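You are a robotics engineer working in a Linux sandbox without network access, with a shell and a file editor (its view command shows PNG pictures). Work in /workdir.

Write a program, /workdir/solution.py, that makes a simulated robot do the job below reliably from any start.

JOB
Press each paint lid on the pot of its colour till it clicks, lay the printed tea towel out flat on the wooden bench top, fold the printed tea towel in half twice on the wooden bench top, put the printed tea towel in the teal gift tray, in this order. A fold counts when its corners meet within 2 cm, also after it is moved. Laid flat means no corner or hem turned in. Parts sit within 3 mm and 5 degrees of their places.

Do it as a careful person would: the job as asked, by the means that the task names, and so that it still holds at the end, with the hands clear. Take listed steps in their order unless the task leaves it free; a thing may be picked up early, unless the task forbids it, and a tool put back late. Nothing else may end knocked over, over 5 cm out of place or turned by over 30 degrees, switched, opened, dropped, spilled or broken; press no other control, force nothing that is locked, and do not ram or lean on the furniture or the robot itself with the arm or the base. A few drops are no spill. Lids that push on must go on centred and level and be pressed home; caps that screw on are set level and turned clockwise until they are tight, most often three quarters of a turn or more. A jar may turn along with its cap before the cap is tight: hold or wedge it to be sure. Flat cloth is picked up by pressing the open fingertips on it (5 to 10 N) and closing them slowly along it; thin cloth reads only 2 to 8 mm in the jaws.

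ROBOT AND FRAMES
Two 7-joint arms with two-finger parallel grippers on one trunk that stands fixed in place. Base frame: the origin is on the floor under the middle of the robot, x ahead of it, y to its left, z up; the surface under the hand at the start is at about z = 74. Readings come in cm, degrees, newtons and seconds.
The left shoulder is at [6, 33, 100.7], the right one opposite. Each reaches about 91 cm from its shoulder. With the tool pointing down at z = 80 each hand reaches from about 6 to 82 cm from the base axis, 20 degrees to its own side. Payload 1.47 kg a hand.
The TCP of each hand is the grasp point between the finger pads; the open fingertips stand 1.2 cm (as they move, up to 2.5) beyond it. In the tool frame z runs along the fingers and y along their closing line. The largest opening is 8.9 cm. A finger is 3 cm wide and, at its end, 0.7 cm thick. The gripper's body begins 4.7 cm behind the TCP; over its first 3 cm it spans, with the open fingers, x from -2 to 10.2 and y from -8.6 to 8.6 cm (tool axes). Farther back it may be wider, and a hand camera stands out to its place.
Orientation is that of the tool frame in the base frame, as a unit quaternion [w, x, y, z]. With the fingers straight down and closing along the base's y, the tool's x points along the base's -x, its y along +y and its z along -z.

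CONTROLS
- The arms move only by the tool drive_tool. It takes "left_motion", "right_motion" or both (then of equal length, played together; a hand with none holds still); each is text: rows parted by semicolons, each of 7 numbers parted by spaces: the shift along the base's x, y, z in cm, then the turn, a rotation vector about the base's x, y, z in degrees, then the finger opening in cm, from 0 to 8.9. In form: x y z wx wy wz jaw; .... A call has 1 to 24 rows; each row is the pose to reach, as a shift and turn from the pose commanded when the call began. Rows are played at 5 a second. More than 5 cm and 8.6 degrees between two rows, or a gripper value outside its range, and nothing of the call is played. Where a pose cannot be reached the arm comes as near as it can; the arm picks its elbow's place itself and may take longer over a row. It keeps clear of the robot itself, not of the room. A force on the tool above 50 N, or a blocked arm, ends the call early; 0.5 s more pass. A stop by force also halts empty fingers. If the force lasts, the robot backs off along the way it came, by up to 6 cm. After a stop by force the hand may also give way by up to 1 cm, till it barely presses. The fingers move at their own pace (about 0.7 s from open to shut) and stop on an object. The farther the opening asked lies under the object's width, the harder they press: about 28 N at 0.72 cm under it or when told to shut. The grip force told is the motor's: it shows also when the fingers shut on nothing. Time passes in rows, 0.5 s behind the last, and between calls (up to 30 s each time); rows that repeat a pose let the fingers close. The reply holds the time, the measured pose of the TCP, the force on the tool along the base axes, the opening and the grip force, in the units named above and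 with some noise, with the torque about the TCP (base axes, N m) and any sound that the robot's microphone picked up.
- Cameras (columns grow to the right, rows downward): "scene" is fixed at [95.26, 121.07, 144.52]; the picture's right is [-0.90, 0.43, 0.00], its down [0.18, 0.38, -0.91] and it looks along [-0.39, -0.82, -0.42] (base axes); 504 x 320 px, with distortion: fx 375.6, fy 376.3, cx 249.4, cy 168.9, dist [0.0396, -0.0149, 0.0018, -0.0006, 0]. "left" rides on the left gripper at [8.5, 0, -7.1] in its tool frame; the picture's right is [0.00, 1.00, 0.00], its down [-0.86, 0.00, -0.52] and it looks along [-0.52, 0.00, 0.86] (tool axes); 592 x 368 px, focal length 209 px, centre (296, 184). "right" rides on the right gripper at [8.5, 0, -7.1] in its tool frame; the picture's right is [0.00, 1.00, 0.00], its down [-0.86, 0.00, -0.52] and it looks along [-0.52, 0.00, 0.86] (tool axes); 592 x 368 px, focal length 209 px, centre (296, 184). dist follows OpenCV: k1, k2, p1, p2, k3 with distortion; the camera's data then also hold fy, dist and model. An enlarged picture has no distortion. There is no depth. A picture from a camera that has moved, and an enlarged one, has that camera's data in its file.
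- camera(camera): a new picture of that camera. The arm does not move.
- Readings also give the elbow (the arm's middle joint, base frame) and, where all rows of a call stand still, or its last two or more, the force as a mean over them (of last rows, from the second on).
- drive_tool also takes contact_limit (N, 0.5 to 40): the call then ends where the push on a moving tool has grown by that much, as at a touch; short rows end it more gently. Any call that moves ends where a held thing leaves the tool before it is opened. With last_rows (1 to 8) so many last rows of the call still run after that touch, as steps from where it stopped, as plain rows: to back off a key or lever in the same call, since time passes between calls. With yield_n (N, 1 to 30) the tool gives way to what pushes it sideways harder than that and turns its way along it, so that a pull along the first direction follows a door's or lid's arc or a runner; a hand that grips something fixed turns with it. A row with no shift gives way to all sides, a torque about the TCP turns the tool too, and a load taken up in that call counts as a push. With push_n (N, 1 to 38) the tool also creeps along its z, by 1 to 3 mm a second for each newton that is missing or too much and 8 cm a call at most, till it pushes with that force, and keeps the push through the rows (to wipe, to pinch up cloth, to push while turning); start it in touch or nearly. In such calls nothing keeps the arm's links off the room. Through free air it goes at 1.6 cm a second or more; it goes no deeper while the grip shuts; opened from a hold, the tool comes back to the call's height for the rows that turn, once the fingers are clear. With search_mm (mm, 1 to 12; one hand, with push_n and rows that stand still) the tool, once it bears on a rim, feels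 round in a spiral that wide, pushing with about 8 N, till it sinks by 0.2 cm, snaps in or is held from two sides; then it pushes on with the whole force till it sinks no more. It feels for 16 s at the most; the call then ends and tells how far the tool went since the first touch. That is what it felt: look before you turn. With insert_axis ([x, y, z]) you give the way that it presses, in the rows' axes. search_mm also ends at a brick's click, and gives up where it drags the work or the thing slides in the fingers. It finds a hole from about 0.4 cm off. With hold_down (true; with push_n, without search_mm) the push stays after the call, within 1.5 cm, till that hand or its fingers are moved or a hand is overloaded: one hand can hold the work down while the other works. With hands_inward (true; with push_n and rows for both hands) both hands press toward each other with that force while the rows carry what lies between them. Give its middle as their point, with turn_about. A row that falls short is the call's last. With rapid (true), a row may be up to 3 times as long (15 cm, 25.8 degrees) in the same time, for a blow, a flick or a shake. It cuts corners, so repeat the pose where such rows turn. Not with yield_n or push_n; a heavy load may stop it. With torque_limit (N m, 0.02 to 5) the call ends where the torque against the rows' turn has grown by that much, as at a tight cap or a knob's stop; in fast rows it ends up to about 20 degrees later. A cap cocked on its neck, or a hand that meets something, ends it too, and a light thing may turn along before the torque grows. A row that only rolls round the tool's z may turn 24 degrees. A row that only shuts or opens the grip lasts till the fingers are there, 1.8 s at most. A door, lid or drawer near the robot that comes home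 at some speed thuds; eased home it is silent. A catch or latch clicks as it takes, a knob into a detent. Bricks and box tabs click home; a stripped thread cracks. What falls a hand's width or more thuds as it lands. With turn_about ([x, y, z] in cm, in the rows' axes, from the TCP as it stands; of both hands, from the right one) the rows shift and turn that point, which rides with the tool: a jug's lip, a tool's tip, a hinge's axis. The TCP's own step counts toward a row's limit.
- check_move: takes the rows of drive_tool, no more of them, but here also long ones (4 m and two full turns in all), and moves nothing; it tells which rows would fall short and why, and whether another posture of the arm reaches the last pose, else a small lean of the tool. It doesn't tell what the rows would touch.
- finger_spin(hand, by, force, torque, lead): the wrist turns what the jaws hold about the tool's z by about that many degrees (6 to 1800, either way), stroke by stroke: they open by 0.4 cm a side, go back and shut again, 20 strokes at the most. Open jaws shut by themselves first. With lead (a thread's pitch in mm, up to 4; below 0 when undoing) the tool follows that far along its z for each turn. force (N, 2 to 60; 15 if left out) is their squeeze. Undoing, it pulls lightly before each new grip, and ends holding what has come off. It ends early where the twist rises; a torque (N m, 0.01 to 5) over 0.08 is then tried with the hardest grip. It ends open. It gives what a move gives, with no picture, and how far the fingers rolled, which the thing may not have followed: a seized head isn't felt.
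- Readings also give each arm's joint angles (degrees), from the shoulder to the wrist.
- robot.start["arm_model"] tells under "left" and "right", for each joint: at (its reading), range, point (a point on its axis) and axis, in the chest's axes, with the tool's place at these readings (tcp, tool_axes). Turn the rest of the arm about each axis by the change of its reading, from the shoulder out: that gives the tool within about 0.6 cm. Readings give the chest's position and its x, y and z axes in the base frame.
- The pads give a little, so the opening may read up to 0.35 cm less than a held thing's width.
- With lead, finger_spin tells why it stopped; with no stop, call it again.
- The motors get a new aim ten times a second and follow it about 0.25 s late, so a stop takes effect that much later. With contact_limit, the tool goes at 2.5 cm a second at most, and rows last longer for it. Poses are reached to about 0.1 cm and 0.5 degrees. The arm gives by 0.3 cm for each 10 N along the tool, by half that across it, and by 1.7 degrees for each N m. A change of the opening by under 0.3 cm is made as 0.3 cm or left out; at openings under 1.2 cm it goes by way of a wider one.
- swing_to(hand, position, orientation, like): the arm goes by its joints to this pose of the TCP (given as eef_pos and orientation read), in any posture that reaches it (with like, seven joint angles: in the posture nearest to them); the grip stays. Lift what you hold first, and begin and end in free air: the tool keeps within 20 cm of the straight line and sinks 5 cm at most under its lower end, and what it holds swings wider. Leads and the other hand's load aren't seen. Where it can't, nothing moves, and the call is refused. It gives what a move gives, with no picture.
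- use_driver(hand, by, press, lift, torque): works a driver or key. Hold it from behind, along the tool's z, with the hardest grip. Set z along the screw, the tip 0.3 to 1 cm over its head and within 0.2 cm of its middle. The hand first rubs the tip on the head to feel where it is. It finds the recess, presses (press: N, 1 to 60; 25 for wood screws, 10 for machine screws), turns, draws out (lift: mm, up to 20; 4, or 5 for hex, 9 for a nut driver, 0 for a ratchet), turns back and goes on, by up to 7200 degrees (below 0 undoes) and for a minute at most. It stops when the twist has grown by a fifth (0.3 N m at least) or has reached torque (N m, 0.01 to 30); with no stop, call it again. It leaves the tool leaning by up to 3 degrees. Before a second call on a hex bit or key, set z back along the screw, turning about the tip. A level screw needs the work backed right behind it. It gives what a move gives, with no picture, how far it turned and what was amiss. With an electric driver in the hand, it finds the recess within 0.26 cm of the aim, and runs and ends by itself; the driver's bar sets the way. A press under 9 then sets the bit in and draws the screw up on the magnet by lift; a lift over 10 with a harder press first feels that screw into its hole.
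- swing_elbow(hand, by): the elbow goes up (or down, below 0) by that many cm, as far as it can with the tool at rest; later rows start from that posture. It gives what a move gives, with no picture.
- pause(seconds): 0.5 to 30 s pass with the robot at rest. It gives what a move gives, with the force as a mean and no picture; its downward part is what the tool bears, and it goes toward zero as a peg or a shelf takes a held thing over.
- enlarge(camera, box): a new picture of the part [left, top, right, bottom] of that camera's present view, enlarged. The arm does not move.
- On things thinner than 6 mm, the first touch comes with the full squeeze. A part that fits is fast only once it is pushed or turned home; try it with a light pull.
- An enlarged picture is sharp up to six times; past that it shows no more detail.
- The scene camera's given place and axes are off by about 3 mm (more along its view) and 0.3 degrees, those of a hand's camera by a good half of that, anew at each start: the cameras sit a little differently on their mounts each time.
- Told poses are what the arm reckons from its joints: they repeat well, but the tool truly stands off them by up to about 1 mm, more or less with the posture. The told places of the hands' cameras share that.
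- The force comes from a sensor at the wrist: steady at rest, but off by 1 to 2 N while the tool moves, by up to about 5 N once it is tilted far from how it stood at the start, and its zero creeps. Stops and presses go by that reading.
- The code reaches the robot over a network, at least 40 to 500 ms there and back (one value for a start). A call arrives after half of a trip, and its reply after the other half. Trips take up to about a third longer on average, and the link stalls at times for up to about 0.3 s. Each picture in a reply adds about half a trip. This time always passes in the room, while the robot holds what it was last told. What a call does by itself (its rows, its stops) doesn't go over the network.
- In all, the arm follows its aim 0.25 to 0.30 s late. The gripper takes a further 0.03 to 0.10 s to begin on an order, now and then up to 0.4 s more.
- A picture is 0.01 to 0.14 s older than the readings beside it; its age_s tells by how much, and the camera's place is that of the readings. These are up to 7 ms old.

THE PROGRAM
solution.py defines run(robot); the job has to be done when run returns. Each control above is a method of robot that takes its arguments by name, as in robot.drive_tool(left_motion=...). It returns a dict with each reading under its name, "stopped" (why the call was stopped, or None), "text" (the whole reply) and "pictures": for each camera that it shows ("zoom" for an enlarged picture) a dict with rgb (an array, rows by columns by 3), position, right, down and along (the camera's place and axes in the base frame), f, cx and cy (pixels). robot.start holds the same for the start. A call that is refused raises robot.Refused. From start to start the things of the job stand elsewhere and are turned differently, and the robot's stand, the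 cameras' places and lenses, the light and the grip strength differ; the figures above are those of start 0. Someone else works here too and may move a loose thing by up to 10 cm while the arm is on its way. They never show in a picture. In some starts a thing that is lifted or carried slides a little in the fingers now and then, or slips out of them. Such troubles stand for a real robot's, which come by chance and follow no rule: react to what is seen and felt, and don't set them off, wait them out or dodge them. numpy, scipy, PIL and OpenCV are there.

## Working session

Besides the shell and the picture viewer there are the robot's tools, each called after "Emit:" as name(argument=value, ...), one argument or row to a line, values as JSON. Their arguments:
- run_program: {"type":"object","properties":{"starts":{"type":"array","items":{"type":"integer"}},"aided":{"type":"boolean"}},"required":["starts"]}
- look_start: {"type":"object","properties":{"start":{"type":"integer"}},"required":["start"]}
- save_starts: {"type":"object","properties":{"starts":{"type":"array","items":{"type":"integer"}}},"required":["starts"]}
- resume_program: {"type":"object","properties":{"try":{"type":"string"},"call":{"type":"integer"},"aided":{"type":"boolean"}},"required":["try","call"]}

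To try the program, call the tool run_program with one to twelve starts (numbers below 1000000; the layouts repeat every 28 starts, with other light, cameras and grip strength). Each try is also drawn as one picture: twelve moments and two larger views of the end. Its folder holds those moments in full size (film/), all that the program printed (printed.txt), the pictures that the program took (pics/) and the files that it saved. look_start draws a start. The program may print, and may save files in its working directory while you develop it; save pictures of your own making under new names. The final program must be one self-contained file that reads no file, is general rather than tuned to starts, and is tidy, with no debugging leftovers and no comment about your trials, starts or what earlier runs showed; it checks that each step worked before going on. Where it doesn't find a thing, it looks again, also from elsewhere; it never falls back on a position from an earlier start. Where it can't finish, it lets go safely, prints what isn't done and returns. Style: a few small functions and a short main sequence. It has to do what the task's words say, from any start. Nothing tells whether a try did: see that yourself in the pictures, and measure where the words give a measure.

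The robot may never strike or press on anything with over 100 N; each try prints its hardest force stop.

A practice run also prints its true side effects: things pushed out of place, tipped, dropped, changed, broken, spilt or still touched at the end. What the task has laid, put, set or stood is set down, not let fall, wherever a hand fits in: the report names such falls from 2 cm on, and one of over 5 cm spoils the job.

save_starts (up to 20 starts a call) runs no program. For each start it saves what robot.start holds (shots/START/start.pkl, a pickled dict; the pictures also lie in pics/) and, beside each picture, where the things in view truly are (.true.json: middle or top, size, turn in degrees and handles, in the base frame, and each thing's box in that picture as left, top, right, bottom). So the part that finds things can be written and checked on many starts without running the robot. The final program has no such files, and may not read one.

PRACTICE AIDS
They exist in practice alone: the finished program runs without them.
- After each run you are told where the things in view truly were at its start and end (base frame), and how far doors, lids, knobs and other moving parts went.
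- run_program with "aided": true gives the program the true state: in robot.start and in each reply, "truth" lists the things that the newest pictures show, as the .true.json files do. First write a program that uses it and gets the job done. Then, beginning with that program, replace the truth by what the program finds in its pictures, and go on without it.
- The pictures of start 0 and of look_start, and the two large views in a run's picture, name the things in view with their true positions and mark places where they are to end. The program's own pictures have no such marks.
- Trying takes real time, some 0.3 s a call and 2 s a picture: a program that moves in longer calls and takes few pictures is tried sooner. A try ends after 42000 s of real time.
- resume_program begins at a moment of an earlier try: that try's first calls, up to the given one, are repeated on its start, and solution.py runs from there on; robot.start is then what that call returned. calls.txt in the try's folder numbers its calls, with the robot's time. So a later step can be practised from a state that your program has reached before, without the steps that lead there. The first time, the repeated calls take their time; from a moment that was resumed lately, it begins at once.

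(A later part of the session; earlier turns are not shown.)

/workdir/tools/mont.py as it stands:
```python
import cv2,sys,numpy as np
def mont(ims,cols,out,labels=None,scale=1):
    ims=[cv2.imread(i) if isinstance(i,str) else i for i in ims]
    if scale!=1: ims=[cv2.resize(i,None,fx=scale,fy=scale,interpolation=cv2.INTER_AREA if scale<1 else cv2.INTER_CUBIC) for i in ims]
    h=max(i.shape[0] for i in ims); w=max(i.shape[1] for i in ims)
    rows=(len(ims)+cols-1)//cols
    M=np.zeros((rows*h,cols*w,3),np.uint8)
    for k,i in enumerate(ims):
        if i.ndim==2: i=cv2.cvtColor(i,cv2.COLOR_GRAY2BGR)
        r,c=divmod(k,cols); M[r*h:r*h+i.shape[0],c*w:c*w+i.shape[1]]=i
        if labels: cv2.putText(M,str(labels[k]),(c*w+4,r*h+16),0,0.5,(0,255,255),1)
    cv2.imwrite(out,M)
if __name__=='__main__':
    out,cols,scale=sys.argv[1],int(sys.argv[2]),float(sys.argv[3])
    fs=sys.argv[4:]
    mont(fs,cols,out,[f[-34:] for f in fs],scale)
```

View /workdir/tmp/a.png

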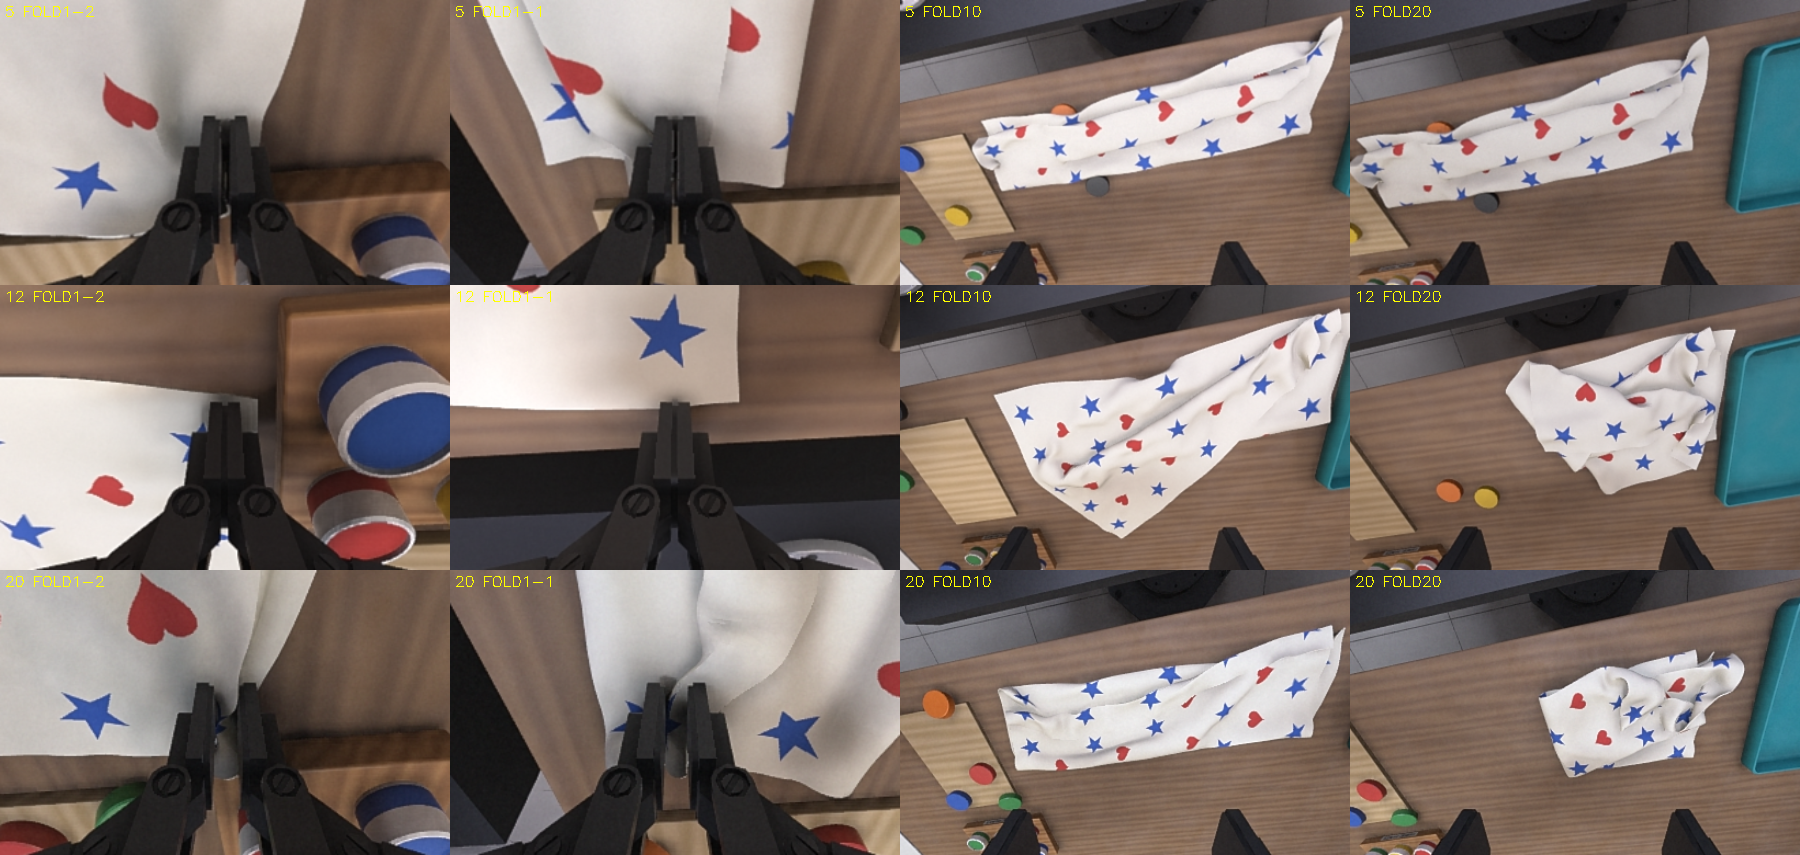

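```bash
cd /workdir && ls && ls src tools runs && cat src/base.py
```

```text
pics
runs
shots
solution.py
src
start0
tmp
tools
runs:
003_start0
004_start0
004_start3
004_start5
005_start0
005_start12
005_start13
005_start15
005_start17
005_start18
005_start20
005_start21
005_start25
005_start3
005_start5
005_start8
006_start0
006_start12
006_start13
006_start15
006_start17
006_start18
006_start20
006_start21
006_start25
006_start3
006_start5
006_start8
007_start0
007_start11
007_start15
007_start18
007_start2
007_start20
007_start22
007_start23
007_start25
007_start27
007_start7
007_start9
008_start35
008_start39
008_start46
008_start48
008_start50
008_start51
008_start53

src:
base.py
dev.py
e1.py
e2.py
e3.py
e4.py
e5.py
e6.py
geom.py
lids.py
lidsee.py

tools:
common.py
fake.py
ik.py
lidsum.py
mont.py
pv.py
stage.py
summ.py
import itertools

import cv2
import numpy as np
from scipy import ndimage as ndi
from scipy.optimize import least_squares, linear_sum_assignment
from scipy.spatial.transform import Rotation as Rot

HANDS = ("left", "right")
OTHER = {"left": "right", "right": "left"}
SIDE = {"left": 1.0, "right": -1.0}
SHOULDER = {"left": np.array([6.0, 33.0, 100.7]), "right": np.array([6.0, -33.0, 100.7])}
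OPEN = 8.9
TOP = 74.0
TIP = 2.45
DOWN = Rot.from_matrix(np.diag([-1.0, 1.0, -1.0]))


def vec(*a):
    return np.array(a, float)


def norm(v):
    return np.linalg.norm(v, axis=-1)


def unit(v):
    return v / max(norm(v), 1e-9)


def heading(v):
    return np.degrees(np.arctan2(v[1], v[0]))


def toward(angle):
    return vec(np.cos(np.radians(angle)), np.sin(np.radians(angle)))


def nearest_turn(angle, near, period=360):
    return near + (angle - near + period / 2) % period - period / 2


def tip_length(jaw):
    """How far the fingertips stand beyond the TCP at this opening."""
    return np.sqrt(5.5 ** 2 - (jaw / 2 - 0.9) ** 2) - 3.0


def pose(xy, z, yaw=180.0, lean=(0.0, 0.0)):
    """Fingertip place, turn about the tool and the lean of the fingers (degrees toward base x and y)."""
    return vec(xy[0], xy[1], z, yaw, lean[0], lean[1])


def rotation(p):
    return Rot.from_rotvec([p[5], -p[4], 0], degrees=True) * Rot.from_euler("z", p[3], degrees=True) * DOWN


def pointing(p):
    tilt = np.radians(norm(p[4:]))
    return vec(*(unit(p[4:]) * np.sin(tilt)), -np.cos(tilt))


def advance(p, distance):
    return p + vec(*(distance * pointing(p)), 0, 0, 0)


def tcp(p):
    return advance(p, -TIP)[:3]


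def stretch(hand, p):
    """Distance from shoulder to wrist; the straight arm spans 64.9 cm."""
    z = pointing(p)
    v = p[:3] - (24.7 + TIP) * z - SHOULDER[hand]
    return np.hypot(v @ z, norm(v - (v @ z) * z) - 7.6)


def reachable(hand, p, limit=62.5):
    """The pose, leaning toward or away from the shoulder as far as it takes to reach it."""
    p = p.copy()
    out = p[:2] - SHOULDER[hand][:2]
    p[4:] -= unit(out) * max(0, 19 - norm(out) - 0.5 * (p[2] - TOP)) / 0.3
    for _ in range(40):
        if stretch(hand, p) > limit:
            p[4:] += 2 * unit(out)
    return p


class Setback(Exception):
    """A step did not work; the scene has to be looked at again."""


class Bot:
    def __init__(self, robot):
        self.robot = robot
        self.state = robot.start
        self.jaw = {h: min(OPEN, robot.start[h + "_width"]) if robot.start[h + "_finger_force"] < 3 else 0.0 for h in HANDS}

    def pose(self, h):
        w, x, y, z = self.state[h + "_orientation"]
        turn = Rot.from_quat([x, y, z, w])
        z = turn.apply([0, 0, 1])
        lean = unit(z[:2]) * np.degrees(np.arccos(np.clip(-z[2], -1, 1)))
        ahead = (Rot.from_rotvec([lean[1], -lean[0], 0], degrees=True).inv() * turn).apply([-1, 0, 0])
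        tip = vec(*self.state[h + "_eef_pos"]) + TIP * z
        wound = 180 + SIDE[h] * self.state[h + "_joint angles"][6] + heading(tip - SHOULDER[h])
        return pose(tip, tip[2], nearest_turn(heading(ahead), wound), lean)

    def force(self, h):
        return vec(*self.state[h + "_wrist_force"])

    def width(self, h):
        return self.state[h + "_width"]

    def heard(self, *sounds):
        return any(s in line for line in self.state["text"].splitlines() if line.startswith("heard") for s in sounds)

    def play(self, rows, **options):
        text = {h + "_motion": "; ".join(" ".join("%.3f" % v for v in r) for r in rs) for h, rs in rows.items()}
        self.state = self.robot.drive_tool(**text, **options)
        self.jaw.update({h: rs[-1][6] for h, rs in rows.items()})
        return self.state

    def follow(self, paths, jaw=None, step=4.5, turn=8.0, **options):
        """Move the hands together through their lists of poses."""
        dense = {h: [self.pose(h)] for h in paths}
        count = 0
        for goals in zip(*paths.values()):
            legs = {h: (dense[h][-1], g) for h, g in zip(paths, goals)}
            n = int(max(max(norm(b[:3] - a[:3]) / step, norm(tcp(b) - tcp(a)) / 4.7, norm(b[3:] - a[3:]) / turn) for a, b in legs.values())) + 1
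            while max((rotation(a + (b - a) * (i + 1) / n) * rotation(a + (b - a) * i / n).inv()).magnitude() for a, b in legs.values() for i in (0, n - 1)) > np.radians(turn + 0.4):
                n += 1
            for h, (a, b) in legs.items():
                dense[h] += [a + (b - a) * i / n for i in range(1, n + 1)]
            count += n
        jaws = jaw if isinstance(jaw, dict) else dict.fromkeys(paths, jaw)
        for first in range(0, count, 24):
            rows = {}
            for h, ps in dense.items():
                j = self.jaw[h] if jaws.get(h) is None else jaws[h]
                rows[h] = [[*(tcp(p) - tcp(ps[first])), *(rotation(p) * rotation(ps[first]).inv()).as_rotvec(degrees=True), j] for p in ps[first + 1:first + 25]]
            if self.play(rows, **options)["stopped"]:
                break
        return self.state

    def go(self, h, *poses, **kw):
        return self.follow({h: poses}, **kw)

    def settle(self, h, goal):
        for _ in range(4):
            if norm(self.pose(h)[:2] - goal[:2]) > 0.04:
                self.go(h, goal)

    def shift(self, h, by, **kw):
        return self.go(h, self.pose(h) + vec(*by, 0, 0, 0), **kw)

    def fingers(self, hands, *jaws, **options):
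        return self.play({h: [[0, 0, 0, 0, 0, 0, j] for j in jaws] for h in hands}, **options)

    def look(self, cam, box=None):
        if box is None:
            return self.robot.camera(camera=cam)["pictures"][cam]
        return self.robot.enlarge(camera=cam, box=[int(round(b)) for b in box])["pictures"]["zoom"]
```

```bash
cd /workdir && cat src/geom.py src/dev.py src/e4.py src/e6.py
```

```text
def project(pic, points):
    d = np.asarray(points, float) - pic["position"]
    depth = np.maximum(d @ pic["along"], 1e-3)
    return np.stack([pic["cx"] + pic["f"] * (d @ pic["right"]) / depth,
                     pic["cy"] + pic["f"] * (d @ pic["down"]) / depth], -1) - 0.5


def locate(pic, pixels, z):
    """Where the rays of these pixels meet the level plane at height z."""
    px = np.asarray(pixels, float) + 0.5
    ray = (pic["along"] + (px[..., :1] - pic["cx"]) / pic["f"] * pic["right"]
           + (px[..., 1:] - pic["cy"]) / pic["f"] * pic["down"])
    return pic["position"] + ray * (z - pic["position"][2]) / np.minimum(ray[..., 2:], -1e-3)


def sample(image, pixels):
    px = np.float32(pixels)
    return cv2.remap(image, px[..., 0], px[..., 1], cv2.INTER_LINEAR)


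def lab(rgb):
    return cv2.cvtColor(np.float32(rgb) / 255, cv2.COLOR_RGB2Lab)


class Plan:
    """A picture redrawn as seen from above on the level z; rows run along x, columns along y."""

    def __init__(self, pic, z, low, high, cell):
        self.low, self.cell = np.asarray(low, float), cell
        x, y = np.meshgrid(*(np.arange(a, b, cell) for a, b in zip(low, high)), indexing="ij")
        self.xy = np.dstack([x, y])
        px = project(pic, np.dstack([x, y, np.full(x.shape, z)]))
        self.rgb = sample(np.float32(pic["rgb"]), px)
        self.seen = sample(np.ones(pic["rgb"].shape[:2], np.float32), px) > 0.99

    def around(self, image, radius):
        """The image's values at this distance from each cell, in 16 directions."""
        shifts = [toward(a) * radius / self.cell for a in np.arange(16) * 22.5]
        return np.array([cv2.warpAffine(image, np.float32([[1, 0, -v], [0, 1, -u]]), image.shape[1::-1]) for u, v in shifts])

    def peaks(self, score, least, apart):
        """Cells where the score peaks, the best one last."""
        top = (score == ndi.maximum_filter(score, int(2 * apart / self.cell))) & (score > least)
        return sorted(zip(*np.nonzero(top)), key=lambda i: score[i])


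def maximise(score, guess, spread, rounds=12, count=300):
    """Cross-entropy search; score rates a whole array of candidates at once."""
    random = np.random.default_rng(0)
    best, cover = np.asarray(guess, float), np.diag(np.square(spread, dtype=float))
    for _ in range(rounds):
        tries = np.vstack([best, random.multivariate_normal(best, cover, count)])
        elite = tries[np.argsort(-score(tries))[:count // 8]]
        cover = 0.3 * cover + 0.7 * np.cov(elite.T)
        best = elite[0]
    return best


import os as _os, time as _time, json as _json, traceback as _tb
try:
    START = int(_os.getcwd().split("start")[-1].split("_")[0])
except ValueError:
    START = -1
TRUTH = {}


def log(*a):
    a = [np.round(x, 2).tolist() if isinstance(x, (np.ndarray, float, np.floating)) else x for x in a]
    if START < 0:
        print(*a)
        return
    with open("log.txt", "a") as f:
        print(*a, file=f)


class Spy:
    """Logs every call."""
    def __init__(self, robot):
        self._r = robot
        self.start = robot.start
        self.n = 0
        self.k = 0
        self.t0 = _time.time()
        TRUTH.update({t["name"]: t for t in robot.start.get("truth", [])})
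        self.Refused = robot.Refused

    def __getattr__(self, name):
        f = getattr(self._r, name)

        def call(**kw):
            try:
                rep = f(**kw)
            except Exception as e:
                log("EXC", name, kw, repr(e))
                raise
            self.n += 1
            TRUTH.update({t["name"]: t for t in rep.get("truth", [])})
            head = "#%d [%.0f]" % (self.n, _time.time() - self.t0)
            if name in ("camera", "enlarge"):
                tw = {t["name"]: t for t in rep.get("truth", [])}.get("printed tea towel", {})
                log(head, "PIC", self.k, *kw.values(), tw.get("own_corners", ""), tw.get("lies_open", ""), tw.get("top_z", ""))
                if "truth" in rep:
                    _json.dump(rep["truth"], open("truth%03d.json" % self.k, "w"))
                self.k += 1
            elif "time_s" in rep:
                b = Bot.__new__(Bot); b.state = rep
                hs = [h for h in HANDS if h + "_motion" in kw or kw.get("hand") == h]
                known = ("eef_pos", "orientation", "wrist_force", "ft_torque", "width", "finger_force", "joint angles", "elbow", "mean force", "joints allow")
                extra = [l for l in rep["text"].split("\n") if not l.startswith(("chest", "time_s", "stopped")) and not any(k in l.split(":")[0] for k in known)]
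                log(head, "t=%.1f" % rep["time_s"], "" if name == "drive_tool" else name,
                    *["%s n=%d %s F%s w%.2f j7=%d |" % (h[0], kw.get(h + "_motion", "").count(";") + 1, np.round(b.pose(h), 2).tolist(), b.force(h).tolist(), b.width(h), rep[h + "_joint angles"][6]) for h in hs],
                    {k: v for k, v in kw.items() if "motion" not in k} or "", (rep["stopped"] or "")[:160], extra or "")
            return rep
        return call


VAR = {}
_starts = [0, 3, 5, 8, 12, 13, 15, 17, 18, 20, 21, 25]
for i, s in enumerate(_starts):
    VAR[s] = dict(mode=["along", "across", "edge"][i % 3], opening=[3.0, 4.5][(i // 3) % 2], inset=[2.0, 3.2][(i // 6) % 2])
V = VAR.get(START, VAR[0])


def corners():
    return np.array(TRUTH["printed tea towel"]["own_corners"])


def pinch(b, spots, opening, layers=1):
    """spots: hand -> (xy, yaw)"""
    z = TOP + 0.2 * layers - 0.1 + tip_length(opening) - TIP
    b.follow({h: [reachable(h, pose(xy, TOP + 8, yaw), 64), pose(xy, TOP + 2, yaw), pose(xy, z + 0.5, yaw), pose(xy, z + 0.2, yaw), pose(xy, z, yaw)] for h, (xy, yaw) in spots.items()}, jaw=opening)
    dz = {h: np.clip((b.force(h)[2] - 7) / 33, -0.25, 0.5) for h in spots}
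    js = [opening * 0.6, 0] if START % 2 else [opening * 0.7, opening * 0.4, 0]
    b.play({h: [[0, 0, dz[h] + tip_length(j) - tip_length(opening), 0, 0, 0, j] for j in js] for h in spots})
    for h in spots:
        b.look(h)
    b.follow({h: [b.pose(h) + vec(0, 0, 3, 0, 0, 0)] for h in spots}, step=1.5)


def yaw_for(h, closing, near):
    return nearest_turn(heading(closing) + 90, near, 180)


def view(b, h, xy, z=110):
    b.go(h, reachable(h, pose(xy, z, 10 if h == "left" else 350)), jaw=OPEN)
    return b.look(h)


def held(b, h):
    d = norm(corners() - b.pose(h)[:3])
    return int(np.argmin(d)), d


def take_corner(b, h, k, inward, near):
    for attempt in range(3):
        c = corners()[k]
        closing = inward if V["mode"] == "along" else vec(-inward[1], inward[0]) if V["mode"] == "across" else toward(heading(inward) + 45)
        pinch(b, {h: (c[:2] + inward * (V["inset"] + attempt * 0.7), yaw_for(h, closing, near))}, V["opening"] + attempt * 1.0)
        b.look(h)
        log("TAKE", k, "attempt", attempt, "z", corners()[k][2], "w", b.width(h), held(b, h)[1])
        if b.width(h) > 0.06:
            return
        b.fingers([h], 4)
    raise RuntimeError("no corner")


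def run(robot):
    try:
        main(robot)
    except Exception:
        log(_tb.format_exc())


def main(robot):
    b = Bot(Spy(robot))
    log(V)
    tw = vec(*TRUTH["printed tea towel"]["centre"])[:2]
    bx, by, _ = TRUTH["wooden bench top"]["top"]
    xn, y0 = bx - 40, by - 2
    L = lambda *a, **k: reachable("left", pose(*a, **k))
    R = lambda *a, **k: reachable("right", pose(*a, **k))
    b.follow({"left": [L(tw + [-8, 0], 100, 90)], "right": [R((xn + 10, by - 38), 105, 300)]})
    b.look("left")
    off = [(-6, 0), (-6, -3), (-3, 3), (-2, -3)][_starts.index(START) % 4] if START >= 0 else (0, 0)
    pinch(b, {"left": (tw + off, 90)}, 4.5, 3)
    for rnd in range(3):
        p = b.pose("left")
        b.go("left", L(p[:2], 110, 90), L((xn + 34, y0 + 46), 128, 90))
        b.go("left", L((xn + 34, y0 + 46), 127, 90), L((xn + 31, y0 + 2), 82, 90), step=3.5)
        P = b.pose("left")[:2]
        b.fingers(["left"], OPEN)
        b.go("left", L(P, 92, 90), L((xn + 25, y0 + 20), 105, 10))
        b.look("left")
        c = corners()
        A = int(np.argmax(norm(c[:, :2] - P)))
        take_corner(b, "left", A, unit(P - c[A, :2]), 110)
        p = b.pose("left"); yl = p[3]
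        T = vec(xn + 18, y0 - 3)
        b.go("left", L(p[:2] + [-3, -8], 110, yl), L(T + [8, 15], 133, yl), L(T, 130, yl))
        b.go("left", L(T, 128, yl), L(T + [0, 28], 102, yl), step=3)
        view(b, "right", (xn + 10, max(y0 - 8, -28)), 100)
        c = corners()
        A, d = held(b, "left")
        log("KITE", d)
        if np.sort(d)[1] > 12 and d.min() < 8 or START < 0:
            break
        p = b.pose("left")
        b.go("left", L((xn + 30, y0 + 25), 80, 90))
        b.fingers(["left"], OPEN)
        b.go("left", L((xn + 25, y0 + 20), 100, 90))
        b.look("left")
        b.go("right", R((xn + 10, y0 - 25), 105, 300))
        pinch(b, {"left": (vec(*TRUTH["printed tea towel"]["centre"])[:2], 90)}, 4.5, 3)
    C = (A + 2) % 4
    take_corner(b, "right", C, unit(c[A, :2] - c[C, :2]), 230)
    yr = b.pose("right")[3]
    half = 27 - V["inset"] - 1.5
    X = xn + 32
    b.follow({"left": [L((X, y0 + half - 2), 106, yl), L((X, y0 + half), 106, yl)], "right": [R((X, y0 - half + 2), 106, yr), R((X, y0 - half), 106, yr)]})
    b.look("scene")
    b.follow({"left": [L((X, y0 + half), 99, yl), L((xn + 6, y0 + half), 80, yl)], "right": [R((X, y0 - half), 99, yr), R((xn + 6, y0 - half), 77, yr)]}, step=3)
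    b.fingers(["right"], 4)
    b.go("right", b.pose("right") + vec(0, -2, 8, 0, 0, 0))
    view(b, "right", (xn + 12, max(y0 - 10, -28)), 105)
    c = corners()
    k = 3 - A
    log("length", norm(c[k] - c[A]), norm(c[k] - c[C]))
    take_corner(b, "right", k, unit(unit(c[A, :2] - c[k, :2]) + unit(c[C, :2] - c[k, :2])), 250)
    yr = b.pose("right")[3] - 34
    half = 22.5 - 0.7 * V["inset"] - 1.0
    X = xn + 36
    b.follow({"left": [L((X - 10, y0 + half - 2), 112, yl), L((X, y0 + half), 112, yl)], "right": [R((X - 10, y0 - half + 2), 112, yr), R((X, y0 - half), 112, yr)]})
    b.look("scene"); b.look("left"); b.look("right")
    b.follow({"left": [L((X, y0 + half), 104, yl), L((xn + 10, y0 + half), 80, yl), L((xn + 4, y0 + half), 75.2, yl)], "right": [R((X, y0 - half), 104, yr), R((xn + 10, y0 - half), 80, yr), R((xn + 4, y0 - half), 75.2, yr)]}, step=3)
    b.fingers(HANDS, 2, 4)
    b.follow({h: [b.pose(h) + vec(-1, SIDE[h], 3, 0, 0, 0), b.pose(h) + vec(-1, 8 * SIDE[h], 25, 0, 0, 0)] for h in HANDS})
    view(b, "right", (xn + 10, max(y0 - 5, -28)), 108)
    log("FLAT", TRUTH["printed tea towel"])
    c = corners()[:, :2]
    order = np.argsort(c[:, 0])
    near = dict(zip(("right", "left"), sorted(order[:2], key=lambda k: c[k, 1])))
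    far = dict(zip(("right", "left"), sorted(order[2:], key=lambda k: c[k, 1])))
    u = unit(sum(c[near[h]] - c[far[h]] for h in HANDS))
    v = vec(u[1], -u[0])
    e = V["inset"] * 0.7
    grip = {h: c[far[h]] + u * e - SIDE[h] * v * 2.0 for h in HANDS}
    drop = {h: c[near[h]] - u * e - SIDE[h] * v * 2.0 for h in HANDS}
    cl = v if V["mode"] == "across" else u
    yaws = {"left": yaw_for("left", cl, 135), "right": yaw_for("right", cl, 225)}
    pinch(b, {h: (grip[h], yaws[h]) for h in HANDS}, V["opening"])
    ts = np.linspace(0.15, 1, 9) * np.pi
    b.follow({h: [pose(grip[h] + (drop[h] - grip[h]) * (1 - np.cos(t)) / 2, TOP + 1.2 + 8 * np.sin(t), yaws[h]) for t in ts] for h in HANDS}, step=2.5)
    b.look("right")
    b.fingers(HANDS, 2, 4)
    b.follow({h: [b.pose(h) + vec(-1, 0, 3, 0, 0, 0), b.pose(h) + vec(-1, 8 * SIDE[h], 25, 0, 0, 0)] for h in HANDS})
    view(b, "right", (xn + 8, max(y0 - 5, -28)), 100)
    log("FOLD1", TRUTH["printed tea towel"])
    c = corners()[:, :2]
    grip = (c[near["right"]] + c[far["right"]]) / 2 - u * 7 + v * e
    drop = (c[near["left"]] + c[far["left"]]) / 2 - u * 7 - v * e
    yr = yaw_for("right", v if V["mode"] != "across" else u, 140)
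    b.go("left", L((xn + 12, y0 + 50), 100, 180))
    pinch(b, {"right": (grip, yr)}, V["opening"], 2)
    b.go("right", *[R(grip + (drop - grip) * (1 - np.cos(t)) / 2, TOP + 1.6 + 12 * np.sin(t), yr) for t in ts], step=2.5)
    b.look("right")
    b.fingers(["right"], 2, 4)
    b.go("right", b.pose("right") + vec(0, 1, 3, 0, 0, 0), b.pose("right") + vec(0, 1, 10, 0, 0, 0))
    view(b, "right", (xn + 8, max(y0 + 5, -28)), 98)
    log("FOLD2", TRUTH["printed tea towel"])
    c = corners()[:, :2]
    grip = c.mean(0) - u * 7 - v * 3
    yl = yaw_for("left", v, 180)
    b.go("right", R((xn + 8, max(y0 - 15, -28)), 98, 350))
    pinch(b, {"left": (grip, yl)}, 5, 4)
    tray = vec(*TRUTH["towel tray"]["top"])[:2]
    b.go("left", L(grip + [0, -8], 98, yl), L(grip + [0, -5], 103, yl), L(tray + [0, -10], 102, yl), L(tray + [0, -10], 96, yl), L(tray + [0, 4], 81, yl), L(tray + [0, 8.5], 76, yl), step=2.5)
    b.fingers(["left"], 2, 3.5)
    b.go("left", b.pose("left") + vec(0, 0, 10, 0, 0, 0))
    b.go("left", L(tray + [5, 0], 98, 180), jaw=OPEN)
    b.look("left")
    log("TRAY", TRUTH["printed tea towel"])


_done = set()


def FUDGE(colour, yaw):
    """Deliberate aiming errors to exercise the recovery paths."""
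    if START % 4 != 3 or colour in _done:
        return 0
    _done.add(colour)
    return vec(*toward(len(_done) * 90 + START * 10) * [0.15, 0.2, 0.3, 0.25, 0.5, 0.1][len(_done) - 1], 0, 0, 0, 0)


def run(robot):
    try:
        bot = Bot(Spy(robot))
        bot.go("left", pose((35, 35), 105, 10))
        log("OPEN", shut_pots(bot))
        bot.go("right", reachable("right", pose(bot.pose("right"), 92, 180)), jaw=OPEN)
        bot.look("right", (146, 60, 446, 246)); log("END")
    except Exception:
        log(_tb.format_exc())
```

```bash
cd /workdir && cat src/lidsee.py src/lids.py; cat tools/common.py tools/pv.py tools/stage.py
```

```text
LID_RADIUS, LID_HEIGHT = 1.97, 1.2
RIM_INNER, RIM_OUTER, POT_TOP = 1.45, 1.71, TOP + 4.2
HUES = {"red": -1, "orange": 22, "yellow": 45, "green": 130, "blue": 224}
COLOURS = (*HUES, "black")
PAINT_AREA = (15, -100), (90, 15)


def hue_and_saturation(rgb):
    hsv = cv2.cvtColor(np.float32(rgb).reshape(-1, 1, 3) / 255, cv2.COLOR_RGB2HSV).reshape(np.shape(rgb))
    return hsv[..., 0], hsv[..., 1]


def colour_at(plan, i):
    """Names a round patch by its least glaring part."""
    rgb = plan.rgb[norm(plan.xy - plan.xy[i]) < 1.1]
    hue, saturation = hue_and_saturation(rgb[rgb.min(1) <= np.percentile(rgb.min(1), 35)].mean(0))
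    name = min(HUES, key=lambda n: abs(nearest_turn(hue - HUES[n], 0)))
    return name if saturation > (0.16 if name == "green" else 0.27) else "black"


def spot_pots(pic):
    """Open pots by colour: white rings, darker inside and outside."""
    plan = Plan(pic, POT_TOP, *PAINT_AREA, 0.15)
    white = np.log(cv2.GaussianBlur(plan.rgb.min(2), (0, 0), 0.7) + 20)
    inside, rim, outside = (plan.around(white, r) for r in (1.1, 1.6, 2.3))
    score = np.sort(np.sqrt(np.clip(rim - inside, 0, 0.5) * np.clip(rim - outside, 0, 0.5)), 0)[:10].mean(0)
    return {colour_at(plan, i): plan.xy[i] for i in plan.peaks(score, 0.23, 2)}


def spot_lids(pic):
    """Lids by colour: plain discs that stand out from wood."""
    plan = Plan(pic, TOP + LID_HEIGHT, *PAINT_AREA, 0.25)
    rgb = cv2.GaussianBlur(plan.rgb, (0, 0), 0.8)
    colour = lab(rgb) * np.float32([0.6, 1, 1])
    inside = plan.around(colour, 1.45)
    contrast = np.sort(norm(inside - plan.around(colour, 3.0)), 0)[1:5].mean(0)
    hue, saturation = hue_and_saturation(rgb)
    on_wood = plan.around(np.float32((hue < 50) & (saturation > 0.15)), 3.5).mean(0) > 0.35
    score = contrast / (norm(inside - colour).mean(0) + 4) * on_wood * ndi.binary_erosion(plan.seen, iterations=8)
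    return {colour_at(plan, i): vec(*plan.xy[i], TOP + LID_HEIGHT) for i in plan.peaks(score, 1.8, 2)}


def round_edge(pic, image, discs, radius, near, far, step):
    """Outward steps of the image along each disc's outline, which lies at height near on the camera's side and far on the other.

    A disc is x, y, z and the lean of its axis as in a pose."""
    axes = Rot.from_rotvec(np.c_[discs[:, 4], -discs[:, 3], 0 * discs[:, 3]], degrees=True).as_matrix()
    out = np.einsum("nij,jk->nki", axes[..., :2], toward(np.arange(0, 360, 7.5)))
    facing = np.einsum("nki,ni->nk", out, pic["position"] - discs[:, :3]) > radius
    middle = discs[:, None, :3] + np.where(facing, near, far)[..., None] * axes[:, None, :, 2]
    px = project(pic, middle + radius * out)
    way = px - project(pic, middle)
    way *= step / norm(way)[..., None]
    return sample(image, px + way) - sample(image, px - way)


def fit_disc(pic, image, rate, guess, spread):
    """Coarse to fine, from several tilts; returns the disc and how well its outline shows."""
    spread, scale = vec(*spread), pic["f"] / norm(guess[:3] - pic["position"])
    pitch = vec(0, 0, 0, *unit(pic["along"][:2])) * spread
    fits = []
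    for disc in np.unique([guess - 1.5 * pitch, guess, guess + 1.5 * pitch], axis=0):
        for blur, shift, lean in ((0.2, 1, 0.2), (0.07, 0.35, 0.6), (0.035, 0.15, 0.3)):
            soft, step = cv2.GaussianBlur(image, (0, 0), blur * scale), 1.2 * blur * scale
            disc = maximise(lambda d: rate(soft, d, step) - 0.002 * norm((d - guess) / (spread + 1e-6)) ** 2, disc, spread * [shift, shift, shift, lean, lean], 9, 160)
        fits.append((disc, rate(soft, disc[None], step)[0]))
    return max(fits, key=lambda fit: fit[1])


def fit_lid(pic, colour, guess, spread):
    def rate(image, discs, step):
        outline, face = (round_edge(pic, image, discs, LID_RADIUS, near, 0.56, step) for near in (-0.6, 0.56))
        return (np.arcsinh(-outline[..., 0] / 0.08) + 0.1 * np.arcsinh(abs(face[..., 1]) / 0.03)).mean(1) / 3
    image = np.dstack([tint(pic["rgb"], colour), np.log(np.float32(pic["rgb"]).mean(2) + 10)])
    return fit_disc(pic, image, rate, guess, spread)


def tint(rgb, colour):
    """How strongly each pixel shows this colour, whatever the shading."""
    rgb = np.float32(rgb) + 10
    if colour == "black":
        return -0.7 * np.log(rgb[..., 0]) - abs(rgb[..., 0] - rgb[..., 2]) / 150
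    return rgb @ np.float32(np.cos(np.radians(HUES[colour] - vec(0, 120, 240)))) / rgb.mean(-1)


def fit_rim(pic, xy):
    def rate(image, discs, step):
        inner, outer = (np.tanh(round_edge(pic, image, discs, r, 0, 0, step) / 50).mean(1) for r in (RIM_INNER, RIM_OUTER))
        return 0.25 * inner - 0.75 * outer
    return fit_disc(pic, np.float32(pic["rgb"].min(2)), rate, vec(*xy, POT_TOP, 0, 0), (0.6, 0.6, 0.2, 0, 0))


LID_HAND = "right"
PAINT_VIEWS = [pose((38, -46), 114, 340), pose((60, -46), 110, 180), pose((45, -68), 108, 250), pose((45, -25), 108, 250), pose((50, -55), 100, 100)]
CLOSE_UP = (176, 115, 416, 264)


class PaintSet:
    """Where the pots and the loose lids were last seen."""

    def __init__(self, bot):
        self.bot, self.pots, self.lids, self.shut = bot, {}, {}, set()
        self.views = itertools.cycle(PAINT_VIEWS)

    def survey(self, colours):
        for view in itertools.islice(self.views, len(PAINT_VIEWS)):
            self.bot.shift(LID_HAND, (0, 0, max(0, 88 - self.bot.pose(LID_HAND)[2])))
            self.bot.go(LID_HAND, reachable(LID_HAND, view))
            pic = self.bot.look(LID_HAND)
            open_pots = spot_pots(pic)
            self.pots.update(open_pots)
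            for colour, lid in spot_lids(pic).items():
                raised = locate(pic, project(pic, lid), POT_TOP)
                if all(norm(raised[:2] - pot) > 2.5 for pot in self.pots.values()):
                    self.lids[colour] = lid
                elif colour not in open_pots:
                    self.lids.setdefault(colour, raised)
            if all(c in self.pots and c in self.lids for c in colours):
                return True
        return False

    def yaw(self):
        """The hand's turn that closes the fingers along the rows of pots."""
        xy = np.array(list(self.pots.values()))
        gaps = [heading(a - b) for a, b in itertools.combinations(xy, 2) if norm(a - b) < 6.3]
        return np.median([nearest_turn(g, 180, 90) for g in gaps or [0]])


def upright(xy, z, yaw):
    return reachable(LID_HAND, pose(xy, z, yaw), 64.7)


def holds_lid(bot):
    return 3.7 < bot.width(LID_HAND) < 4.35


def finger_room(pic, lid):
    """The turn at which the fingers come down on the plainest ground."""
    plan = Plan(pic, lid[2] - LID_HEIGHT / 2, lid[:2] - 5, lid[:2] + 5, 0.2)
    offset, colour = plan.xy - lid[:2], lab(plan.rgb)
    ground = np.median(colour[abs(norm(offset) - 3.3) < 0.4], 0)

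    def clutter(yaw):
        under = (abs(offset @ toward(yaw)) < 1.8) & (abs(abs(offset @ toward(yaw + 90)) - 3.5) < 0.65)
        return max(np.percentile(norm(colour[under] - ground), 95), 9) + abs(yaw - 180) / 30
    return min(range(90, 271, 10), key=clutter)


def fetch_lid(bot, colour, near, yaw):
    bot.go(LID_HAND, upright(near, near[2] + 7.5, yaw), jaw=5.4)
    pic = bot.look(LID_HAND, CLOSE_UP)
    lid, quality = fit_lid(pic, colour, vec(*near, 0, 0), (0.7, 0.7, 0.5, 13, 13))
    log("LIDFIT", colour, lid, quality, TRUTH.get(colour + " paint lid"))
    if quality < 0.42:
        raise Setback("the lid is not where it was")
    yaw = finger_room(pic, lid) if norm(lid[3:]) < 9 else nearest_turn(heading(lid[3:]), 180, 180)
    bot.go(LID_HAND, upright(lid, lid[2] + 5, yaw))
    bot.go(LID_HAND, upright(lid, lid[2] - 0.9, yaw), step=0.45, contact_limit=3.5)
    depth = lid[2] - bot.pose(LID_HAND)[2]
    if depth > -0.1:
        bot.shift(LID_HAND, (0, 0, np.clip(depth - 0.35, 0.05, 0.5)))
        bot.fingers([LID_HAND], 0)
    if not holds_lid(bot):
        bot.fingers([LID_HAND], 5.4)
        raise Setback("the fingers did not get the lid")
    bot.go(LID_HAND, upright(lid, max(POT_TOP, lid[2]) + 2.5, yaw), step=3)


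def seating_pose(bot, colour, paints):
    """Sees lid and pot in one picture; returns the pose that has the lid on the pot's neck."""
    for last in (False, True):
        bot.go(LID_HAND, upright(paints.pots[colour], POT_TOP + 7, paints.yaw()))
        if not holds_lid(bot):
            raise Setback("the lid slipped out")
        pic, hand = bot.look(LID_HAND, CLOSE_UP), bot.pose(LID_HAND)
        rim, quality = fit_rim(pic, paints.pots[colour])
        paint = colour_at(Plan(pic, rim[2], rim[:2] - 1.2, rim[:2] + 1.2, 0.1), (12, 12))
        log("RIMFIT", colour, rim, quality, paint)
        if quality > 0.45 and paint in (colour, "black"):
            break
        if last or not paints.survey([colour]):
            raise Setback("the pot is not to be seen")
    paints.pots[colour] = rim[:2]
    lid, quality = fit_lid(pic, colour, vec(*advance(hand, -0.3)[:3], 0, 0), (0.3, 0.3, 0.3, 10, 10))
    log("INHAND", colour, lid - hand[[0, 1, 2, 4, 5]], quality, TRUTH.get(colour + " paint lid"))
    if quality < 0.35 or norm(lid[3:]) > 9:
        raise Setback("the lid sits askew in the fingers")
    goal = hand[:3] + rim[:3] - lid[:3]
    return upright(goal, goal[2] - 0.1, hand[3])


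def set_lid(bot, goal):
    above = goal + vec(0, 0, 1.0, 0, 0, 0)
    bot.go(LID_HAND, goal + vec(0, 0, 2.5, 0, 0, 0), goal + vec(0, 0, 1.3, 0, 0, 0), above, step=2.5)
    bot.settle(LID_HAND, above)
    bot.go(LID_HAND, goal, step=0.1, contact_limit=3)
    log("SET", bot.pose(LID_HAND) - goal)
    if bot.pose(LID_HAND)[2] > goal[2] + 0.35:
        bot.fingers([LID_HAND], 0, 0, push_n=6, search_mm=2.5)
    bot.fingers([LID_HAND], 4.7)
    bot.shift(LID_HAND, (0, 0, 2.5), step=1.3)


def press_lid(bot):
    """Presses with the shut fingertips, harder step by step and without side force, till the lid clicks."""
    bot.fingers([LID_HAND], 0)
    bot.go(LID_HAND, upright(bot.pose(LID_HAND), POT_TOP + 2.2, bot.pose(LID_HAND)[3]))
    zero = bot.force(LID_HAND)
    bot.shift(LID_HAND, (0, 0, -2), step=0.25, contact_limit=4)
    clicked = bot.heard("snap", "click")
    while not clicked and bot.force(LID_HAND)[2] < 40 and bot.pose(LID_HAND)[2] > POT_TOP:
        bot.shift(LID_HAND, (*(bot.force(LID_HAND) - zero)[:2] / 40, -0.3))
        clicked = bot.heard("snap", "click")
    bot.shift(LID_HAND, (0, 0, 4), step=2)
    return clicked


def lay_aside(bot, paints):
    """Sets the held lid down on bare bench, where it lies level."""
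    spot = np.mean(list(paints.pots.values()), 0) + (-3, 17)
    while any(norm(spot - lid[:2]) < 8 for lid in paints.lids.values()):
        spot[1] += 2
    bot.go(LID_HAND, upright(spot, POT_TOP + 5, 180))
    bot.go(LID_HAND, upright(spot, TOP, 180), step=0.45, contact_limit=5)
    bot.fingers([LID_HAND], 4.5, 5.4)


def shut_pot(bot, paints, colour, yaw):
    if not (colour in paints.pots and colour in paints.lids or paints.survey([colour])):
        raise Setback("lid or pot not found")
    fetch_lid(bot, colour, paints.lids[colour], yaw)
    set_lid(bot, seating_pose(bot, colour, paints))
    paints.lids[colour] = vec(*paints.pots[colour], POT_TOP)
    if press_lid(bot):
        paints.shut.add(colour)


def shut_pots(bot):
    """Returns the colours whose pots are still open."""
    paints = PaintSet(bot)
    paints.survey(COLOURS)
    for colour in sorted(COLOURS, key=lambda c: paints.pots.get(c, [99])[0]):
        for yaw in (180, 180, 260, 100, 220, 140):
            try:
                shut_pot(bot, paints, colour, yaw)
            except Setback as trouble:
                log("SETBACK", colour, trouble)
                paints.lids.pop(colour, None)
                if holds_lid(bot):
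                    lay_aside(bot, paints)
            if colour in paints.shut:
                break
    return set(COLOURS) - paints.shut
import sys,json,glob,os,pickle,cv2,numpy as np
sys.path.insert(0,'/workdir/tools')
from mont import mont
def loadpic(f):
    p=json.load(open(f[:-4]+'.json'))
    for k in ('position','right','down','along'): p[k]=np.array(p[k],float)
    p['rgb']=cv2.imread(f)[:,:,::-1].copy(); p['file']=f
    return p
def runpics(r):
    return [loadpic(f) for f in sorted(glob.glob(f'/workdir/runs/{r}/pics/*.png')) if not os.path.basename(f).startswith('000')]
def start(s): return pickle.load(open(f'/workdir/shots/{s}/start.pkl','rb'))
def truth(s): return {t['name']:t for t in json.load(open(f'/workdir/shots/{s%28}/pics/000_scene.true.json'))['things']}
def src(*names):
    g={}
    exec(''.join(open(f'/workdir/src/{n}.py').read() for n in names),g)
    return g
import sys,glob,os
sys.path.insert(0,'/workdir/tools')
from mont import mont
# usage: pv.py cols scale run:idx,idx ...   (idx among the program's own pictures)
cols,scale=int(sys.argv[1]),float(sys.argv[2]); fs=[];lab=[]
for a in sys.argv[3:]:
    r,_,ix=a.partition(':')
    ps=[p for p in sorted(glob.glob(f'/workdir/runs/{r}/pics/*.png')) if not os.path.basename(p).startswith('000')]
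    idx=range(len(ps)) if not ix else [int(i) for i in ix.split(',')]
    for i in idx: fs.append(ps[i]); lab.append(f'{r}:{i} '+os.path.basename(ps[i])[:-4])
mont(fs,cols,'/workdir/tmp/a.png',lab,scale)
# stage.py RUN KEY cols scale [offset] [nth] : montage of the picture taken just before the log line starting with KEY
import sys,re; sys.path.insert(0,'/workdir/tools')
from common import *
def picbefore(d,key,off=0,nth=0):
    k=None;ks=[]
    for l in open(d+'/log.txt'):
        m=re.search(r'PIC (\d+)',l)
        if m: k=int(m.group(1))
        if l.startswith(key): ks.append(k)
    if len(ks)<=nth or not ks: return None
    ps=[p for p in sorted(glob.glob(d+'/pics/*.png')) if not os.path.basename(p).startswith('000')]
    return ps[ks[nth]+off]
if __name__=='__main__':
    run,key,cols,scale=sys.argv[1],sys.argv[2],int(sys.argv[3]),float(sys.argv[4])
    off=int(sys.argv[5]) if len(sys.argv)>5 else 0
    nth=int(sys.argv[6]) if len(sys.argv)>6 else 0
    fs=[];lab=[]
    for d in sorted(glob.glob(f'/workdir/runs/{run}_start*'),key=lambda d:int(d.split('start')[-1])):
        f=picbefore(d,key,off,nth)
        if f: fs.append(f); lab.append(d.split('start')[-1]+' '+os.path.basename(f))
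    mont(fs,cols,'/workdir/tmp/a.png',lab,scale)
```

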